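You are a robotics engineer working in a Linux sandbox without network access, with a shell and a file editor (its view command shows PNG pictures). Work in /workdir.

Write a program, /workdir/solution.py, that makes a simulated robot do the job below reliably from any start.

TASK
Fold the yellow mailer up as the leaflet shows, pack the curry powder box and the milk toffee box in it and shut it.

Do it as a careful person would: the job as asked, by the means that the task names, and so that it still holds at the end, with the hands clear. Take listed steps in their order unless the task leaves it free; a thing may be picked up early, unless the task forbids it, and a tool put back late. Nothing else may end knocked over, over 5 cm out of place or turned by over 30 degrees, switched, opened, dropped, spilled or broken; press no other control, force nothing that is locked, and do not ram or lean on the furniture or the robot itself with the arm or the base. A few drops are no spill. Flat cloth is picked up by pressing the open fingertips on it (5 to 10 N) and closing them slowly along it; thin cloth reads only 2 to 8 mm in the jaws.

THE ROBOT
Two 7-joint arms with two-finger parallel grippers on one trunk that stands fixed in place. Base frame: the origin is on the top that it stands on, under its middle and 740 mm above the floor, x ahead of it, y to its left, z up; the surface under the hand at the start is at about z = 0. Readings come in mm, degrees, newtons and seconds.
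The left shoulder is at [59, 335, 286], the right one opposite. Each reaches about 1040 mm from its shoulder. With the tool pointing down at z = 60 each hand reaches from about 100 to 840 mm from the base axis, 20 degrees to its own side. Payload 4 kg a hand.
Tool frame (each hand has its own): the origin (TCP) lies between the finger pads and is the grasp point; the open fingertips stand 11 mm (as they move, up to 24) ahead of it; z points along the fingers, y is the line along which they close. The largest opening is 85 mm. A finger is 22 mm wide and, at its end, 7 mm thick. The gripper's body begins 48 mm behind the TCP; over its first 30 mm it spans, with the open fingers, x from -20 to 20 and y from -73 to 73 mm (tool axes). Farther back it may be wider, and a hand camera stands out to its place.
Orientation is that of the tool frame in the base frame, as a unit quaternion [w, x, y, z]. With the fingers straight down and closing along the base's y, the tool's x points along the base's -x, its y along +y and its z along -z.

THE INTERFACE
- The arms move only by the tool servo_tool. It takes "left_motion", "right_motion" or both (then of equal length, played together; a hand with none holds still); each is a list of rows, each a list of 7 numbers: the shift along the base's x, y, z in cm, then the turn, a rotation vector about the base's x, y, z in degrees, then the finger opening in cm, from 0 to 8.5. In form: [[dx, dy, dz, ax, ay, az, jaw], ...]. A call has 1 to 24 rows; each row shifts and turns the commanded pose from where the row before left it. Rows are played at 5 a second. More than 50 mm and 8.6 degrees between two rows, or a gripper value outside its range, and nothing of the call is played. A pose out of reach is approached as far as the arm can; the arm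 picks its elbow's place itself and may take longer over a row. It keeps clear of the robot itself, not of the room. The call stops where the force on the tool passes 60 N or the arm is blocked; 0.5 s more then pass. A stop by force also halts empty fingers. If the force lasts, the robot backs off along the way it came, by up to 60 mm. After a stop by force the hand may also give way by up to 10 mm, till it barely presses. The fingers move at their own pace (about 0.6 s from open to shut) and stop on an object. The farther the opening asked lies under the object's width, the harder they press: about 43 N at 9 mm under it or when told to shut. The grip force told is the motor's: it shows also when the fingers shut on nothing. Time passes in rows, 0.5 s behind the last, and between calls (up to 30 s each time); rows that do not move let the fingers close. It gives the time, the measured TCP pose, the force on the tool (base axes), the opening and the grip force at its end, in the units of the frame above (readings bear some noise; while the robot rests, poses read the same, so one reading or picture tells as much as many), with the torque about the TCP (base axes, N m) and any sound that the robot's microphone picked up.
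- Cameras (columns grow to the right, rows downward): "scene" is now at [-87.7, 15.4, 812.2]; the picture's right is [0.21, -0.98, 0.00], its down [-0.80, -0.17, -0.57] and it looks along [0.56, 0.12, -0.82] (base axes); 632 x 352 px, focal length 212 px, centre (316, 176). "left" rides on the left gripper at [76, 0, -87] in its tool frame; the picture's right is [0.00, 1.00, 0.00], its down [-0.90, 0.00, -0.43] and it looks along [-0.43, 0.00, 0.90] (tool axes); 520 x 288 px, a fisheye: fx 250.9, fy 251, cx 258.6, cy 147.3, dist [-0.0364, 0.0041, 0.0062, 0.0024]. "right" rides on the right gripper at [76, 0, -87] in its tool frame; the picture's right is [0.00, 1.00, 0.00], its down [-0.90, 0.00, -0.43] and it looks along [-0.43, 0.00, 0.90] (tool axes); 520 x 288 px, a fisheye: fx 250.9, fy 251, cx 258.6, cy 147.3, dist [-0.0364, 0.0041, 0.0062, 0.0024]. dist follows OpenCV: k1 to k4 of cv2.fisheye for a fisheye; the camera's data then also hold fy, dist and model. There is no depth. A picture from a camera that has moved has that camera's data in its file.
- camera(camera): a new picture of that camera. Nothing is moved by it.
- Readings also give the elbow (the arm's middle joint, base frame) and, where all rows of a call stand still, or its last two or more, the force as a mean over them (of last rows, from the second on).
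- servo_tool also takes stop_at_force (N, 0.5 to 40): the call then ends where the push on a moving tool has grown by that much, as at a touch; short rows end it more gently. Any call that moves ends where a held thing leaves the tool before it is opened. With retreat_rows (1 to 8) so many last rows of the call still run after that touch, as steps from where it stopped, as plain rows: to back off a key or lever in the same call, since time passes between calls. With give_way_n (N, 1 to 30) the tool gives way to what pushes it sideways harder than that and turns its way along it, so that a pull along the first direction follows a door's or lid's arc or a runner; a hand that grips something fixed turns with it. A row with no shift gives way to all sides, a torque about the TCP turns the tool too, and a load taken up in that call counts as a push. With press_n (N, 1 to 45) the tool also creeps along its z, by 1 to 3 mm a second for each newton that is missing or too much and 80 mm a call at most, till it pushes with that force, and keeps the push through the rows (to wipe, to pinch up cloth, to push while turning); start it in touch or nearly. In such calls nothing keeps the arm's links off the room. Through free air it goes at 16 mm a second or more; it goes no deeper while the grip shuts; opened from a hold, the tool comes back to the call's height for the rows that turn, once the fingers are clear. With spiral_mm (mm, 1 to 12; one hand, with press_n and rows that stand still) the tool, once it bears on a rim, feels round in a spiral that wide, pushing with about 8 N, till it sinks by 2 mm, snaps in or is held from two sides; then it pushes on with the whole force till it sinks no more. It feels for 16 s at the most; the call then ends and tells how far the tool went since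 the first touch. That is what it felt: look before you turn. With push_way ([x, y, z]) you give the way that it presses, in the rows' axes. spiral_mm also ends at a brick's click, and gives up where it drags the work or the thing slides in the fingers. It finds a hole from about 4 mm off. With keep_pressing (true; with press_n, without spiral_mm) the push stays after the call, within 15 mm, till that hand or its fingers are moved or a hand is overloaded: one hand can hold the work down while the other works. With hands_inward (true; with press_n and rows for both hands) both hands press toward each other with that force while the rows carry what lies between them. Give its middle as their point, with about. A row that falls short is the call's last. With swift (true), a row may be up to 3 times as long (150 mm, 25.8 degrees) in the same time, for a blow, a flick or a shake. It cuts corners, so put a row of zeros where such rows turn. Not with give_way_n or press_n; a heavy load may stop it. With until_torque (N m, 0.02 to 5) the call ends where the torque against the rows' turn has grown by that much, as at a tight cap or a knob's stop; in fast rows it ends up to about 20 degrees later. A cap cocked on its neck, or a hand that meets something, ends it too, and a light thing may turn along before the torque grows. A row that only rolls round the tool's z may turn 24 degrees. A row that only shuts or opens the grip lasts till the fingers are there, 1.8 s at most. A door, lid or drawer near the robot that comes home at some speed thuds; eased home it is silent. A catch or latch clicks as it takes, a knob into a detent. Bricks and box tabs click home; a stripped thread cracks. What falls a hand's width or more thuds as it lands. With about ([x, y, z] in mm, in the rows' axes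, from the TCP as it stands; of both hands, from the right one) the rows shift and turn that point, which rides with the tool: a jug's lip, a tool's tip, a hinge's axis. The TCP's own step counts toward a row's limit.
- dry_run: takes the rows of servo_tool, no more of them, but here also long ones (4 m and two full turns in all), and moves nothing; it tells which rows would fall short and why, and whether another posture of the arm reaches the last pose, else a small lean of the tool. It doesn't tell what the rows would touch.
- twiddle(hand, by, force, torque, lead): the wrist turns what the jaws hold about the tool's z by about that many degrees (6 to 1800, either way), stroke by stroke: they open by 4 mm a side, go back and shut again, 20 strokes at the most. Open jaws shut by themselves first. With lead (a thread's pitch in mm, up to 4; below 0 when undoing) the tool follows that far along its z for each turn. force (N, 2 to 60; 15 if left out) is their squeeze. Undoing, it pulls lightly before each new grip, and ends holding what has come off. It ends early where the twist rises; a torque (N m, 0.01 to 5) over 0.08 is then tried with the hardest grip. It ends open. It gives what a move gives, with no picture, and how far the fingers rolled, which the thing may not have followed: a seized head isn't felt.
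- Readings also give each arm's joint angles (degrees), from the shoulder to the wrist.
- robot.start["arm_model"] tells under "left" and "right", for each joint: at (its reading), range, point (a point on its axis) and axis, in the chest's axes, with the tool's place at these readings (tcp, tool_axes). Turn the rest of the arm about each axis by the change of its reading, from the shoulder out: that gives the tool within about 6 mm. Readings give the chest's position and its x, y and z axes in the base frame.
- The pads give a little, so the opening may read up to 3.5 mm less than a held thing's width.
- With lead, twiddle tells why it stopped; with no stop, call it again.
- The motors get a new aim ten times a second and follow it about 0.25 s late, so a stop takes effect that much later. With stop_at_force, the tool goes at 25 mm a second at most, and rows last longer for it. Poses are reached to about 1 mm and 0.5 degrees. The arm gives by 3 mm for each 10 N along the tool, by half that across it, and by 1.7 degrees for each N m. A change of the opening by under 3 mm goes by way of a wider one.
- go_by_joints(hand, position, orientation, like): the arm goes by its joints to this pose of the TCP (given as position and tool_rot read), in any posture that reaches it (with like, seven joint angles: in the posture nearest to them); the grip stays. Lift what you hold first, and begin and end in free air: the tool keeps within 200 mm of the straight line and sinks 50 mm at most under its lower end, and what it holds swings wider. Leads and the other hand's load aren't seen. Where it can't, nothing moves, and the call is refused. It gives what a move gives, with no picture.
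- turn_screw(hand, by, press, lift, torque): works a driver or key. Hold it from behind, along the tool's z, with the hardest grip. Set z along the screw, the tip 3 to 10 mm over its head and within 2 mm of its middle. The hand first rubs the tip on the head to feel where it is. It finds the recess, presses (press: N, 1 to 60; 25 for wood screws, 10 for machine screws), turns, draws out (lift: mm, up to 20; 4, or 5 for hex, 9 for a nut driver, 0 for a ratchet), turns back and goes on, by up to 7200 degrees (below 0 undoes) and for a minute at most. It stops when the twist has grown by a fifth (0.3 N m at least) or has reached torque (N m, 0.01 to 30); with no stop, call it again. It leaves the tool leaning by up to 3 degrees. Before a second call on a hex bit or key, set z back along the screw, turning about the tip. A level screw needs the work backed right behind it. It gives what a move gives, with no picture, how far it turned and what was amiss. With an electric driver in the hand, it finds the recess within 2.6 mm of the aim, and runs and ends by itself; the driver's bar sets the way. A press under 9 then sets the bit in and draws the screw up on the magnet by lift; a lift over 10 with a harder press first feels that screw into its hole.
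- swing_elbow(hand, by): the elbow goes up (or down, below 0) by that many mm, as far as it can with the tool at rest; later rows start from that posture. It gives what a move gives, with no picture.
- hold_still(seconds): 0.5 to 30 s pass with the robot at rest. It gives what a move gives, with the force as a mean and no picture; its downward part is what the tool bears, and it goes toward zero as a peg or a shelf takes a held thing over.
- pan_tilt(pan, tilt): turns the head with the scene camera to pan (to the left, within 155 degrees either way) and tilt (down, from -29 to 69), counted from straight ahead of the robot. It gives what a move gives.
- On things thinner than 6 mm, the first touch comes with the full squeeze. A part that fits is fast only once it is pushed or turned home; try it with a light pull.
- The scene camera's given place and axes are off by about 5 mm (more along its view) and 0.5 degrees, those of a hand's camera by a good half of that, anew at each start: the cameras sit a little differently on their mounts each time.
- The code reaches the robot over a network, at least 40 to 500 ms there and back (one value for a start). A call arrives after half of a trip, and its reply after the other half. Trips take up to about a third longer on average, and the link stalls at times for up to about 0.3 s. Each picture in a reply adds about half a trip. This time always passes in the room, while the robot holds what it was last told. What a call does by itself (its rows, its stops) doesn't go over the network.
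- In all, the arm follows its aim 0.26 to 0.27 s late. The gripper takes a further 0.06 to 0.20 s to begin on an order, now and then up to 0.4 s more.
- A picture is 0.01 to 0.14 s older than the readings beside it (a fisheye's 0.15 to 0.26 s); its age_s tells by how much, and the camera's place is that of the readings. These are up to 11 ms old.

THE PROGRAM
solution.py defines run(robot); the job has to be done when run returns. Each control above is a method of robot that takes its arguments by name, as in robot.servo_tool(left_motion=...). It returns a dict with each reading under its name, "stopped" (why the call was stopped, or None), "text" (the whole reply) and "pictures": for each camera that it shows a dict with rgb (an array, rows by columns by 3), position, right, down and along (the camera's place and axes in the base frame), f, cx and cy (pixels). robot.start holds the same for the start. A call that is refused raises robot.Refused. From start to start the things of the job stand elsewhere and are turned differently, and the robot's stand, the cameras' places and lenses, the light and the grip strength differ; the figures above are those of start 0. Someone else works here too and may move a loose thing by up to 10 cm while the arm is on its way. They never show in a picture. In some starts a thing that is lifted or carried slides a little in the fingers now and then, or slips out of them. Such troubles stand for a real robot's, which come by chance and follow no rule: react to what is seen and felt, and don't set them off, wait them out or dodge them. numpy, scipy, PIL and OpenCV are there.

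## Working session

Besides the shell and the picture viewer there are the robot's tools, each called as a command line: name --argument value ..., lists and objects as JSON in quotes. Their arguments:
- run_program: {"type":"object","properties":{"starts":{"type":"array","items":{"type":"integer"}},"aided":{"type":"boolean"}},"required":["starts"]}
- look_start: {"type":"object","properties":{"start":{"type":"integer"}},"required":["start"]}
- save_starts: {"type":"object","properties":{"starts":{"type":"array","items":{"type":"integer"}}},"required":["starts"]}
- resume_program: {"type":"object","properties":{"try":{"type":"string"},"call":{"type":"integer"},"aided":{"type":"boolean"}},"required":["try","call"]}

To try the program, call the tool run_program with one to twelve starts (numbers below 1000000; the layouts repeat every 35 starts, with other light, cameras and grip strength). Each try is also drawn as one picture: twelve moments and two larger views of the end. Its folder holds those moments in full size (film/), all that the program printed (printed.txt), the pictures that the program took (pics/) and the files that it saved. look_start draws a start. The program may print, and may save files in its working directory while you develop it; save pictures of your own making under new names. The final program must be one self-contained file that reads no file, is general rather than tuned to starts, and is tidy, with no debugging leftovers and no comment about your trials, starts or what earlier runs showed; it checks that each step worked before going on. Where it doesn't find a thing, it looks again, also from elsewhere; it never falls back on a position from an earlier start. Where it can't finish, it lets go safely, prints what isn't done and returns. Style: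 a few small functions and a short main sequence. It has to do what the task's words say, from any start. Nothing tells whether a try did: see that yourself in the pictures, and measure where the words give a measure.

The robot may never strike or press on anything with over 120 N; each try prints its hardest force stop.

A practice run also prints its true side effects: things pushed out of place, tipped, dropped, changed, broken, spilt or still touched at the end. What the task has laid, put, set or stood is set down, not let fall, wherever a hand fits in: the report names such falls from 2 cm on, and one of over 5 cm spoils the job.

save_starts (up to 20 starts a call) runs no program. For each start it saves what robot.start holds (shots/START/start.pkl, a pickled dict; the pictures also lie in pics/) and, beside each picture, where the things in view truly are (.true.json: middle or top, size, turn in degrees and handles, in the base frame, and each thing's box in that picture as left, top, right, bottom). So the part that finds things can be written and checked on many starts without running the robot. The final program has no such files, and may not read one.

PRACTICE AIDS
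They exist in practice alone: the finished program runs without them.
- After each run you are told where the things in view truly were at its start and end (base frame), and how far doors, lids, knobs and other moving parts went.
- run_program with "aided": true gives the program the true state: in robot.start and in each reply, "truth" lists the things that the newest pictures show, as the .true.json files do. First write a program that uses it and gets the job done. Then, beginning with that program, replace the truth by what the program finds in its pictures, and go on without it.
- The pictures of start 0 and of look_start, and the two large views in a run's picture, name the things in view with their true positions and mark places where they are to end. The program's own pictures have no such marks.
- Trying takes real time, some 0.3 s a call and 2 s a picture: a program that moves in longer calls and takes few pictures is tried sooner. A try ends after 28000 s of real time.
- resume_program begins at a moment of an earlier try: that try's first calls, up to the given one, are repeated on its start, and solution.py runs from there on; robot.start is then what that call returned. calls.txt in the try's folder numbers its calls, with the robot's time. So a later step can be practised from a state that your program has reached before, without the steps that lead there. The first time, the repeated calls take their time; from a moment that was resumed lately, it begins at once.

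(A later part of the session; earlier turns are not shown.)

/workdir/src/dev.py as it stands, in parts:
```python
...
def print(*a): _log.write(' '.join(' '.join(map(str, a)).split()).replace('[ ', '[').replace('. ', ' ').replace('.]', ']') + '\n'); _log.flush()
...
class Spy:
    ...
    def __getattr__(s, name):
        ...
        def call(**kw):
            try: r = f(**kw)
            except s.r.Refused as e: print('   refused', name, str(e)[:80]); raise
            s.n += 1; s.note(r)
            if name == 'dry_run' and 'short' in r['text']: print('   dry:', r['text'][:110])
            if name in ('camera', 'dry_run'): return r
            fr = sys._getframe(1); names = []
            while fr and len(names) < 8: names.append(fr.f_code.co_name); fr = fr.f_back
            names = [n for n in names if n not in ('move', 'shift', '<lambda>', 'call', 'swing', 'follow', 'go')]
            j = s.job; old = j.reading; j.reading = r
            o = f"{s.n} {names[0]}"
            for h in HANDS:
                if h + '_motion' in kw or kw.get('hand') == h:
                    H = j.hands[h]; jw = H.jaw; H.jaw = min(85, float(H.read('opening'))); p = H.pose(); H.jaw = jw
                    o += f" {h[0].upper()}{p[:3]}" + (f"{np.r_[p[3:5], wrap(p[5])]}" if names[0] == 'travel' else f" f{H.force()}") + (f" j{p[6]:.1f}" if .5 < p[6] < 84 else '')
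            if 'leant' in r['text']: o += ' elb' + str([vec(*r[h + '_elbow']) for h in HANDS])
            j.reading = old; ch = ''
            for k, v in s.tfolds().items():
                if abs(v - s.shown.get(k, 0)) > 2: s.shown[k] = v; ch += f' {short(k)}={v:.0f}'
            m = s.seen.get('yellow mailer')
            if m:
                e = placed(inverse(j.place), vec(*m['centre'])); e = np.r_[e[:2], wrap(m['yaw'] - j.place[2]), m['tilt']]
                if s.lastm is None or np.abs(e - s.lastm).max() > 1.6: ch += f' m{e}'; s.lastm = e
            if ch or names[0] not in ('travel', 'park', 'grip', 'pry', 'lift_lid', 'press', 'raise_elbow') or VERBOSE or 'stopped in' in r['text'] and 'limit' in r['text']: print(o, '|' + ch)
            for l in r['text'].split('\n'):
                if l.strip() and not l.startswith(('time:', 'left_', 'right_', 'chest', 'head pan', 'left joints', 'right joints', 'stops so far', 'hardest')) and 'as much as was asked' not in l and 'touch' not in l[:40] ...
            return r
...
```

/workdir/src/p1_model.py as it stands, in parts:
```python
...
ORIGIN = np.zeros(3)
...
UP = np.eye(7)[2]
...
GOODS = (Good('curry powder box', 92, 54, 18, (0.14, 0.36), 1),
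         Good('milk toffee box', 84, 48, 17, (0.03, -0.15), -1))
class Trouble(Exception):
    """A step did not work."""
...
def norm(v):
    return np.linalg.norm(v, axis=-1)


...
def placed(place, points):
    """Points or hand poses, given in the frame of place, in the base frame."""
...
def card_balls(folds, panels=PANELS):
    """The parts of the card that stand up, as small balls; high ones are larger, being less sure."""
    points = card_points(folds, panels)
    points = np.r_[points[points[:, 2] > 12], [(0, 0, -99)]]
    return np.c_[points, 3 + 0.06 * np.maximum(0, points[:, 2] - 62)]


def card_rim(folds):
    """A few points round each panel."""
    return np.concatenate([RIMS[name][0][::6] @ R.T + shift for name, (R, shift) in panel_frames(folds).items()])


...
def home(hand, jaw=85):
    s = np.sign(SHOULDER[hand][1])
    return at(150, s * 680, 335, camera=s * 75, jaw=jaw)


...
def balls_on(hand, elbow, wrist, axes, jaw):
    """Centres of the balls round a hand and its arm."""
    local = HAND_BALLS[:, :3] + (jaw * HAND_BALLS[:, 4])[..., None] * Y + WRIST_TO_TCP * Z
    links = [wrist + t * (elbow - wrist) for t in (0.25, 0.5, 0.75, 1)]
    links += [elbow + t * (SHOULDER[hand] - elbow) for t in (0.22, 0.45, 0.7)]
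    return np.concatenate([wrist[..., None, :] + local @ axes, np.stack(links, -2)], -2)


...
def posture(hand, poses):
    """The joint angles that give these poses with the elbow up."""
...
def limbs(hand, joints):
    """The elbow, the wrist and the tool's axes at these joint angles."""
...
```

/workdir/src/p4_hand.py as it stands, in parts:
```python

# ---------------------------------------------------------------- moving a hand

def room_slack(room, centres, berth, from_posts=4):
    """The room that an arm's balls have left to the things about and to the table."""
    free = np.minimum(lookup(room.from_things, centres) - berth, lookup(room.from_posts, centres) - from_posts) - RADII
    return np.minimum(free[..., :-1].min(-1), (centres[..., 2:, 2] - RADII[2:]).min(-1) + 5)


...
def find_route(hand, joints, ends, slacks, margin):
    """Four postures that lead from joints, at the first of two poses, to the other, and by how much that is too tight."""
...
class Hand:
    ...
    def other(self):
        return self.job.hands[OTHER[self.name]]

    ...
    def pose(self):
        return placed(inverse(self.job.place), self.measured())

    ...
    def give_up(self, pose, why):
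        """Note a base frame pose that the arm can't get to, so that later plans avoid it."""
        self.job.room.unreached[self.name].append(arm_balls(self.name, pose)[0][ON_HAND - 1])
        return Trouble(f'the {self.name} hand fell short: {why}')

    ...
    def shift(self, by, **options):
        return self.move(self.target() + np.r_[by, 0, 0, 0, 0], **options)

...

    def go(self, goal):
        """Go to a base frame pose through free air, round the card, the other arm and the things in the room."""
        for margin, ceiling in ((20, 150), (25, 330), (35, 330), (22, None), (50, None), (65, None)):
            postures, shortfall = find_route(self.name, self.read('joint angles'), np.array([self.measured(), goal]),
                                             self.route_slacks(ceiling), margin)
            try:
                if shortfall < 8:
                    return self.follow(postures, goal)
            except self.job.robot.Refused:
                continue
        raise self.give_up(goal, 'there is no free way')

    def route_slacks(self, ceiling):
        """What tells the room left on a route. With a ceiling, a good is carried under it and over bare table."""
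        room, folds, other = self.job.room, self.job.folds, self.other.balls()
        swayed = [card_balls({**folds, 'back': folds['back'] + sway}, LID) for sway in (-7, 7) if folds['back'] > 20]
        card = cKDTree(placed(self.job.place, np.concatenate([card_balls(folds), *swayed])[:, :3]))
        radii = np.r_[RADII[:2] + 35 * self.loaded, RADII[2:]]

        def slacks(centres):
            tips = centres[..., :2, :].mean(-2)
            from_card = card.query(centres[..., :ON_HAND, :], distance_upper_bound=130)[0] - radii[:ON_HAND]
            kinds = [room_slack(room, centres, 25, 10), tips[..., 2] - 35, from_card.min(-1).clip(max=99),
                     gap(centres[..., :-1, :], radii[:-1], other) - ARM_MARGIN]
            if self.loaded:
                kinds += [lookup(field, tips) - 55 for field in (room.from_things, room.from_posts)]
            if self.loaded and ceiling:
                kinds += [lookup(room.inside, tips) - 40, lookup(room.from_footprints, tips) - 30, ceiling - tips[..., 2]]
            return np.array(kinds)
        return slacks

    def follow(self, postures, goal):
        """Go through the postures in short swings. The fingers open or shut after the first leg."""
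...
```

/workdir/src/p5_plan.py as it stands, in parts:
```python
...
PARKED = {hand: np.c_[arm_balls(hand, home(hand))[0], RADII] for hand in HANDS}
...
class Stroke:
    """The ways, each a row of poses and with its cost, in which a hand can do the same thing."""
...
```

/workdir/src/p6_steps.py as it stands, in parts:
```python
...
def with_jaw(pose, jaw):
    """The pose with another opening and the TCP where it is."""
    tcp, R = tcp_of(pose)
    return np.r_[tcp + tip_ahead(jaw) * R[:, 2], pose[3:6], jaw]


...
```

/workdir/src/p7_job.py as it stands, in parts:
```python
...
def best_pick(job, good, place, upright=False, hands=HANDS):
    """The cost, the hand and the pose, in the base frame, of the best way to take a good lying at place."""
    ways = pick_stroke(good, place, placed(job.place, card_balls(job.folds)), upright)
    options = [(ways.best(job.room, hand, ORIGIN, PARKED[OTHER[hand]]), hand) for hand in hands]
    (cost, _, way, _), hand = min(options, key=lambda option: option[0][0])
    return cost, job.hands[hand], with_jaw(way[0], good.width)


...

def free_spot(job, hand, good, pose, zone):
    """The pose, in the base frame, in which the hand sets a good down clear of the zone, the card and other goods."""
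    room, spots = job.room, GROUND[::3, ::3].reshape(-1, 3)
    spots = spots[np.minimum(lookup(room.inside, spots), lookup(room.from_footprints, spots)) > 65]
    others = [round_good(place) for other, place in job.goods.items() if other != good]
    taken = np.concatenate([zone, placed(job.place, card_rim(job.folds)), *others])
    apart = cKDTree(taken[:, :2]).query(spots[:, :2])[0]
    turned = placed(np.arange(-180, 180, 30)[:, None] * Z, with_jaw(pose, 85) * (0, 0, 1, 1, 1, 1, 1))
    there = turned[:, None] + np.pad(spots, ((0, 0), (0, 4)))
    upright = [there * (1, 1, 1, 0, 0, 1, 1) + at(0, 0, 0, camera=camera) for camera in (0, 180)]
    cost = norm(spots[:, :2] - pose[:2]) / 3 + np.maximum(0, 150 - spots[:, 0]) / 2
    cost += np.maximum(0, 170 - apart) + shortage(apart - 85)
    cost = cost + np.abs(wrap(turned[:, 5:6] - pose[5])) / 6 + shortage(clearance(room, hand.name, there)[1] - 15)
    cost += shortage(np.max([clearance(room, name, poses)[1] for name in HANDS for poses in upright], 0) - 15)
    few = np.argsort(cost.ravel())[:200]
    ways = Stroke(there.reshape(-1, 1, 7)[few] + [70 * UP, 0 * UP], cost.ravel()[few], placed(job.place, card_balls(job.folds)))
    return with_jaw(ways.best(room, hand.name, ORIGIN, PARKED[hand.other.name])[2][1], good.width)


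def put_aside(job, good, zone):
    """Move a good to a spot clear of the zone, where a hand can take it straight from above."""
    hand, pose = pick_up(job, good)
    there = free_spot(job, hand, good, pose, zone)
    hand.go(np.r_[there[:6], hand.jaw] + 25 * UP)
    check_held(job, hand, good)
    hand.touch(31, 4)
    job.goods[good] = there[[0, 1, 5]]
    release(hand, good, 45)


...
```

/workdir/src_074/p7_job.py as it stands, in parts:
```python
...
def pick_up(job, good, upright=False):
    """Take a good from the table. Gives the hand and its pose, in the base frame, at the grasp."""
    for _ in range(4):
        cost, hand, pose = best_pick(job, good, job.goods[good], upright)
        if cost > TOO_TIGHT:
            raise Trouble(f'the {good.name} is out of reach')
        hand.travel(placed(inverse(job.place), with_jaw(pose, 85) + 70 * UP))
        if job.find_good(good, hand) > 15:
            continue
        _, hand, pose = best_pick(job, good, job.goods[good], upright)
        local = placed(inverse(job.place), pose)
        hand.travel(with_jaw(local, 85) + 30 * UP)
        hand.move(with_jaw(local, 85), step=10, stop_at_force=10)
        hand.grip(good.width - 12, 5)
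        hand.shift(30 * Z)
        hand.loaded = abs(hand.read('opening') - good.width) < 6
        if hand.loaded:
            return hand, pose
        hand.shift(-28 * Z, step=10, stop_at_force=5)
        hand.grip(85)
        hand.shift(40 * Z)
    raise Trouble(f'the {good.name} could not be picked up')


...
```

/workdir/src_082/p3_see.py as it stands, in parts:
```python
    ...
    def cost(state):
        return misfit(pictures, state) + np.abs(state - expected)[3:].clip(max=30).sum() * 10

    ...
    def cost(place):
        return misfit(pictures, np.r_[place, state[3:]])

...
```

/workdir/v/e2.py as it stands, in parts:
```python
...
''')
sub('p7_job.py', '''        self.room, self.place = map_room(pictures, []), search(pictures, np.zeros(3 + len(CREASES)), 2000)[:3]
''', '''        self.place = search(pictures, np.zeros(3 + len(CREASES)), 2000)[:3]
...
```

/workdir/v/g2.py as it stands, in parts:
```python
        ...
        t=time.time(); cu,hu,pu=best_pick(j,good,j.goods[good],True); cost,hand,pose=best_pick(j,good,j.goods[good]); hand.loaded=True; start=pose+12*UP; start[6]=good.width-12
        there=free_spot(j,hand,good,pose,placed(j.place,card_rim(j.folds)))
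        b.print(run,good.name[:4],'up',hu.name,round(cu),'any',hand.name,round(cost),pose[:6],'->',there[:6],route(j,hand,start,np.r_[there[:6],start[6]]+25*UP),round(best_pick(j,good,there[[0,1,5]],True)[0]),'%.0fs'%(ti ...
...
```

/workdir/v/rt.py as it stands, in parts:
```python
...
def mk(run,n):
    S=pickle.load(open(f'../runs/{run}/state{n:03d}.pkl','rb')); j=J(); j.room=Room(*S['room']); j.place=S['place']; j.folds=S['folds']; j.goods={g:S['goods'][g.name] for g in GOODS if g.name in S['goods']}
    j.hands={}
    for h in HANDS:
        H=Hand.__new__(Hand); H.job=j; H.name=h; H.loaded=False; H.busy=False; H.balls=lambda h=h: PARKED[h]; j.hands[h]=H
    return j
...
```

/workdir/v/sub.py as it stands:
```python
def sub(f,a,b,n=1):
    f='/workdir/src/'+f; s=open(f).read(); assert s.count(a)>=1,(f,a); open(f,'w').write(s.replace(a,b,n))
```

```bash
cd /workdir/v; cat sub.py; python - <<'E'
from sub import sub
sub('p7_job.py','''def free_spot(job, hand, good, pose, zone):
    """The pose, in the base frame, in which the hand sets a good down clear of the zone, the card and other goods."""''',
'''def free_spots(job, hand, good, pose, zone):
    """A few poses, in the base frame, in which the hand can set a good down clear of the zone, the card and other goods."""''')
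sub('p7_job.py','''    cost = norm(spots[:, :2] - pose[:2]) / 3 + np.maximum(0, 150 - spots[:, 0]) / 2
''','''    cost = norm(spots[:, :2] - pose[:2]) / 3 + np.maximum(0, 150 - spots[:, 0]) / 2 + np.maximum(0, norm(spots) - 680)
''')
sub('p7_job.py','''    few = np.argsort(cost.ravel())[:200]
    ways = Stroke(there.reshape(-1, 1, 7)[few] + [70 * UP, 0 * UP], cost.ravel()[few], placed(job.place, card_balls(job.folds)))
    return with_jaw(ways.best(room, hand.name, ORIGIN, PARKED[hand.other.name])[2][1], good.width)
''','''    for _ in range(4):
        few = np.argsort(cost.ravel())[:200]
        ways = Stroke(there.reshape(-1, 1, 7)[few] + [70 * UP, 0 * UP], cost.ravel()[few], placed(job.place, card_balls(job.folds)))
        best = ways.best(room, hand.name, ORIGIN, PARKED[hand.other.name])[2][1]
        yield with_jaw(best, good.width)
        cost += 500 * (norm(spots[:, :2] - best[:2]) < 120)
''')
sub('p7_job.py','''    there = free_spot(job, hand, good, pose, zone)
    hand.go(np.r_[there[:6], hand.jaw] + 25 * UP)
    check_held''','''    for there in free_spots(job, hand, good, pose, zone):
        if hand.try_to_go(np.r_[there[:6], hand.jaw] + 25 * UP):
            break
    else:
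        raise Trouble(f'there is no free place for the {good.name}')
    check_held''')
sub('p4_hand.py','''    def go(self, goal):
        """Go to a base frame pose through free air, round the card, the other arm and the things in the room."""
''','''    def go(self, goal):
        if not self.try_to_go(goal):
            raise self.give_up(goal, 'there is no free way')

    def try_to_go(self, goal):
        """Go to a base frame pose through free air, round the card, the other arm and the things in the room."""
''')
sub('p4_hand.py','''                if shortfall < 8:
                    return self.follow(postures, goal)
            except self.job.robot.Refused:
                continue
        raise self.give_up(goal, 'there is no free way')
''','''                if shortfall < 8:
                    self.follow(postures, goal)
                    return True
            except self.job.robot.Refused:
                continue
        return False
''')
E
cd ..; sed -i "s/'swing', 'follow', 'go')/'swing', 'follow', 'go', 'try_to_go')/" src/dev.py; ./b.sh False; cd v; sed -i 's/there=free_spot(j,hand,good,pose,placed(j.place,card_rim(j.folds)))/there=next(free_spots(j,hand,good,pose,placed(j.place,card_rim(j.folds))))/' g2.py; time python g2.py
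```

```text
def sub(f,a,b,n=1):
    f='/workdir/src/'+f; s=open(f).read(); assert s.count(a)>=1,(f,a); open(f,'w').write(s.replace(a,b,n))
082_start12 milk up left 0 any left 0 [170.  60.   2.   0.   0. 266.] -> [200.  60.   2.   0.   0. 266.] ([0], 'top 42') 0 0s
   pack 0 ([40, 0], 'top 289')
082_start0 milk up left 0 any left 0 [170.  60.   2.   0.   0. 230.] -> [170.  60.   2.   0.   0. 260.] ([0], 'top 42') 0 1s
   pack 0 ([39, 0], 'top 309')
082_start24 curr up left 7412 any left 399 [ 170. -360.    8.   20.    7.  216.] -> [257.  89.   8.  20.   7. 216.] ([37, 0], 'top 315') 0 3s
082_start24 milk up right 4377 any left 60 [170. 390.   7.  30.   1.   2.] -> [225. 330.   7.  30.   1.   2.] ([0], 'top 57') 0 1s
082_start18 curr up left 5076 any left 683 [  -3. -220.    7.   11.    4.  170.] -> [ 198. -241.    7.   11.    4.  170.] ([2], 'top 99') 0 2s
082_start18 milk up left 0 any left 0 [260. 510.   2.   0.   0. 340.] -> [ 230. -240.    2.    0.    0.  340.] ([28, 0], 'top 303') 0 3s
   pack 0 ([30, 0], 'top 310')
082_start13 curr up left 685 any right 82 [ 230. -360.    7.   29.    5.   10.] -> [255. 179.   7.  29.   5.  10.] ([5], 'top 141') 0 2s
082_start13 milk up left 38 any left 38 [-190.  450.    2.   -0.    0.  168.] -> [-100.  570.    2.    0.    0.  168.] ([0], 'top 60') 0 1s
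082_start13 curr up left 0 any left 0 [ 190. -252.    2.    0.    0.   26.] -> [ 230. -330.    2.    0.    0.   26.] ([0], 'top 59') 0 1s
082_start13 milk up right 3811 any left 1473 [  4. 233.   9. -38.  13. 160.] -> [-124.  538.    9.  -38.   13.  160.] ([68, 20, 18, 13, 21], 'top 355') 0 6s
082_start15 curr up right 0 any right 0 [228. 151.   2.   0.   0.  66.] -> [260. 210.   2.   0.   0.  66.] ([0], 'top 59') 0 0s
082_start15 milk up left 14 any left 7 [ 199. -299.    4.    6.    8.   55.] -> [439. 239.   4.   6.   8.  55.] ([1], 'top 99') 0 2s
082_start24 curr up left 3939 any left 27 [  -2. -166.    5.   20.   -3.  352.] -> [ 227. -331.    5.   18.    8.  382.] ([0], 'top 80') 0 1s
082_start24 milk up right 1879 any right 7 [160. 278.   4.  10.   0.   2.] -> [258. 331.   4.   9.  -5. -28.] ([1], 'top 59') 0 1s
082_start5 curr up left 39746 any left 201 [892. 436.   9. -24. -32.  53.] -> [745. 272.   9. -37. -16.  23.] ([0], 'top 75') 0 1s
082_start5 milk up right 0 any right 0 [230. 240.   2.   0.   0.  72.] -> [200. 210.   2.   0.   0.  72.] ([0], 'top 42') 0 1s
real	0m51.978s
user	0m50.119s
sys	0m1.880s
```

```bash
cd /workdir/v; cat > g3.py <<'E'
from rt import *
def route(j,hand,start,goal):
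    joints=posture(hand.name,start[None])[0]; o=[]
    for m,c in ((20, 150), (25, 330), (35, 330), (22, None), (50, None),(65,None)):
        knots,short=find_route(hand.name,joints,np.array([start,goal]),hand.route_slacks(c),m); o.append(round(short))
        if short<8: break
    way=np.concatenate([np.linspace(a,c,9) for a,c in zip(knots,knots[1:])])[None]
    ce=balls_on(hand.name,*limbs(hand.name,way),np.full((27,1),goal[6]))
    if short>=8: b.print(hand.route_slacks(None)(ce)[:,0])
    return o, 'top %.0f'%ce[0,:,0,2].max()
j=mk('082_start13',29); good=GOODS[1]; b.print(j.place,j.goods)
cost,hand,pose=best_pick(j,good,j.goods[good]); hand.loaded=True; start=pose+12*UP; start[6]=good.width-12
for there in free_spots(j,hand,good,pose,placed(j.place,card_rim(j.folds))):
    b.print(there,route(j,hand,start,np.r_[there[:6],start[6]]+25*UP))
E
python g3.py
```

```text
[207.  60.  88.] {Good(name='curry powder box', length=92, width=54, height=18, tint=(0.14, 0.36), side=1): array([ 190., -252.,   26.]), Good(name='milk toffee box', length=84, width=48, height=17, tint=(0.03, -0.15), side=-1): array([  4., 233.,   4.])}
[[-17. -25. -16. -13. -15.  -4.  -3.   8.  12.  12.   3.  75. 114. 125. 125. 116. 125. 125. 125. 115. 116. 108. 104.  82.  62.  40.  15.]
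 [ -3.  15.  33.  51.  69.  87. 104. 121. 137. 137. 160. 188. 219. 254. 291. 330. 370. 411. 411. 360. 306. 252. 199. 148.  99.  53.  10.]
 [ 99.  99.  99.  99.  99.  99.  99.  99.  99.  99.  99.  99.  99.  99.  99.  99.  99.  99.  99.  99.  99.  99.  99.  99.  99.  99.  99.]
 [558. 547. 531. 515. 501. 488. 477. 468. 461. 461. 339. 290. 439. 563. 581. 590. 585. 570. 570. 579. 589. 600. 613. 627. 641. 655. 670.]
 [ 40.  40.  40.  50.  50.  60.  70.  80.  90.  90. 170. 261. 288. 207. 195. 108. 155. 148. 148. 134. 137. 152. 160. 130. 110. 100.  90.]
 [ -3.   4.  12.  16.  25.  21.  25.  22.  21.  21.  52.  75. 100. 124. 146. 160. 187. 199. 199. 200. 209. 219. 222. 218. 204. 188. 166.]]
[-124.  538.    9.  -38.   13.  160.   48.] ([68, 20, 18, 13, 21, 16], 'top 439')
[[-17. -17. -17. -12. -12.  -8. -10.  -8.  -8.  -8. -41. -38.   3.  25.  45.  52.  61.  67.  67.  77.  87.  99. 100. 103.  89.  65.  36.]
 [ -3.   4.  12.  19.  27.  35.  42.  50.  57.  57.  60.  64.  69.  75.  82.  90.  99. 109. 109. 100.  91.  80.  68.  55.  41.  26.  10.]
 [ 99.  99.  99.  99.  99.  99.  99.  99.  99.  99.  99.  99.  99.  99.  99.  99.  99.  99.  99.  99.  99.  99.  99.  99.  99.  99.  99.]
 [558. 557. 551. 545. 540. 535. 530. 525. 521. 521. 477. 398. 337. 308. 320. 367. 433. 506. 506. 518. 532. 548. 550. 555. 562. 571. 581.]
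 [ 40.  40.  50.  50.  50.  50.  50.  50.  60.  60.  80. 110. 150. 190. 240. 273. 254. 206. 206. 187. 167. 141. 119.  97.  76.  47.  19.]
 [ -3.   4.  -2.  -2.   7.   7.   7.   7.   3.   3.  13.  20.  35.  43.  60.  61.  73.  90.  90.  93. 108. 115. 124. 132. 142. 146. 152.]]
[256. 515.   9.  26. -30. 310.  48.] ([37, 8, 18, 18, 24, 48], 'top 143')
[[-17. -25. -25. -26. -26. -25.  -8.   7.  18.  18.  23.  19. 101. 115. 116. 106. 108. 101. 101. 105.  98. 104.  99.  94.  72.  54.  36.]
 [ -3.  12.  27.  42.  58.  73.  87. 101. 115. 115. 125. 136. 149. 164. 180. 199. 219. 241. 241. 215. 189. 161. 132. 102.  72.  41.  10.]
 [ 99.  99.  99.  99.  99.  99.  99.  99.  99.  99.  99.  99.  99.  99.  99.  99.  99.  99.  99.  99.  99.  99.  99.  99.  99.  99.  99.]
 [558. 544. 532. 509. 485. 463. 445. 431. 423. 423. 348. 293. 284. 340. 445. 546. 575. 609. 609. 618. 628. 639. 649. 660. 671. 681. 692.]
 [ 40.  40.  40.  40.  50.  50.  60.  70.  70.  70. 130. 210. 310. 370. 314. 246. 195. 182. 182. 162. 144. 135. 115.  97.  78.  56.  44.]
 [ -3.   4.  12.  12.  16.  16.  21.  16.  16.  16.  60.  97. 152. 195. 240. 291. 338. 376. 376. 384. 397. 410. 414. 419. 419. 415. 418.]]
[226. 845.   9.  26. -30. 310.  48.] ([38, 21, 25, 13, 18, 26], 'top 281')
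[[-17.  -8.  -8. -18. -16. -16. -24. -20. -13. -13. -43.  18.  57.  67.  70.  79.  92.  89.  89.  78.  68.  96. 110.  63.  46.  32.  12.]
 [ -3.  -1.   2.   4.   7.   9.  12.  14.  16.  16.  51.  89. 130. 177. 228. 283. 341. 397. 397. 379. 350. 311. 262. 205. 142.  76.  10.]
 [ 99.  99.  99.  99.  99.  99.  99.  99.  99.  99.  99.  99.  99.  99.  99.  99.  99.  99.  99.  99.  99.  99.  99.  99.  99.  99.  99.]
 [558. 557. 555. 553. 552. 550. 549. 548. 546. 546. 398. 308. 371. 515. 565. 549. 495. 448. 448. 516. 553. 577. 601. 627. 652. 676. 699.]
 [ 40.  40.  40.  40.  40.  40.  41.  41.  41.  41. 130. 240. 224. 117. 121.  87. 137.  90.  90.  70.  74.  99. 137. 165. 127.  83.  60.]
 [ -3.  -3.  -3.  -3.  -3.  -3.  -3.  -3.  -3.  -3.  21.  53.  80. 117. 140. 168. 181. 138. 138. 216. 238. 261. 277. 295. 293. 295. 274.]]
[-257.  569.    9.   39.    7.   10.   48.] ([41, 16, 18, 14, 18, 58], 'top 417')
```

```bash
cd /workdir/v; python - <<'E'
from sub import sub
sub('p4_hand.py','''        for margin, ceiling in ((20, 150), (25, 330), (35, 330), (22, None), (50, None), (65, None)):
''','''        for margin, ceiling, from_posts in ROUTE_TRIES:
''')
sub('p4_hand.py','self.route_slacks(ceiling), margin)','self.route_slacks(ceiling, from_posts), margin)')
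sub('p4_hand.py','def route_slacks(self, ceiling):','def route_slacks(self, ceiling, from_posts):')
sub('p4_hand.py','room_slack(room, centres, 25, 10)','room_slack(room, centres, 25, from_posts)')
sub('p4_hand.py','''# ---------------------------------------------------------------- moving a hand

''','''# ---------------------------------------------------------------- moving a hand

# The margin wanted, the height to carry a good under, and the room to leave to the posts, which the robot also checks.
ROUTE_TRIES = ((20, 150, 10), (25, 330, 10), (35, 330, 10), (22, None, 10), (50, None, 10), (24, 330, -15), (65, None, -15))


''')
E
cd ..; ./b.sh False; cd v; sed -i 's/for m,c in ((20, 150).*:/for m,c,fp in ROUTE_TRIES:/; s/route_slacks(c)/route_slacks(c,fp)/; s/route_slacks(None)/route_slacks(None,10)/' g3.py g2.py; python g3.py | grep top
```

```text
[-124.  538.    9.  -38.   13.  160.   48.] ([68, 20, 18, 13, 21, 9, 38], 'top 415')
[256. 515.   9.  26. -30. 310.  48.] ([37, 8, 18, 18, 24, 8, 69], 'top 357')
[226. 845.   9.  26. -30. 310.  48.] ([38, 21, 25, 13, 18, 18, 13], 'top 420')
[-257.  569.    9.   39.    7.   10.   48.] ([41, 16, 18, 14, 18, 14, 13], 'top 401')
```

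```bash
cd /workdir/v; cat >> g3.py <<'E'
    b.print('  lifted top',route(j,hand,start+58*UP,np.r_[there[:6],start[6]]+25*UP))
hand.loaded=False
b.print('arrive top',route(j,hand,home('left'),with_jaw(pose,85)+70*UP), pose, posture('left',pose[None]))
E
python g3.py | grep top
```

```text
[-124.  538.    9.  -38.   13.  160.   48.] ([68, 20, 18, 13, 21, 9, 38], 'top 415')
  lifted top ([38, 8, 12, 6], 'top 335')
[256. 515.   9.  26. -30. 310.  48.] ([37, 8, 18, 18, 24, 8, 69], 'top 357')
  lifted top ([35, 6], 'top 284')
[226. 845.   9.  26. -30. 310.  48.] ([38, 21, 25, 13, 18, 18, 13], 'top 420')
  lifted top ([38, 25, 22, 5], 'top 406')
[-257.  569.    9.   39.    7.   10.   48.] ([41, 16, 18, 14, 18, 14, 13], 'top 401')
  lifted top ([44, 8, 9, 7], 'top 337')
arrive top ([8, 7], 'top 616') [  4. 233.   9. -38.  13. 160.  48.] [[174.  47.   0. 142.  31.  32.  -7.]]
```

```bash
cd /workdir/v; python - <<'E'
from sub import sub
sub('p7_job.py','''            break
    else:
        raise Trouble(f'there is no free place''','''            break
        hand.shift(max(0, 75 - hand.pose()[2]) * Z)
    else:
        raise Trouble(f'there is no free place''')
E
cd ..; ./b.sh False; rm -rf src_083; cp -r src src_083
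```

```text
(no output)
```

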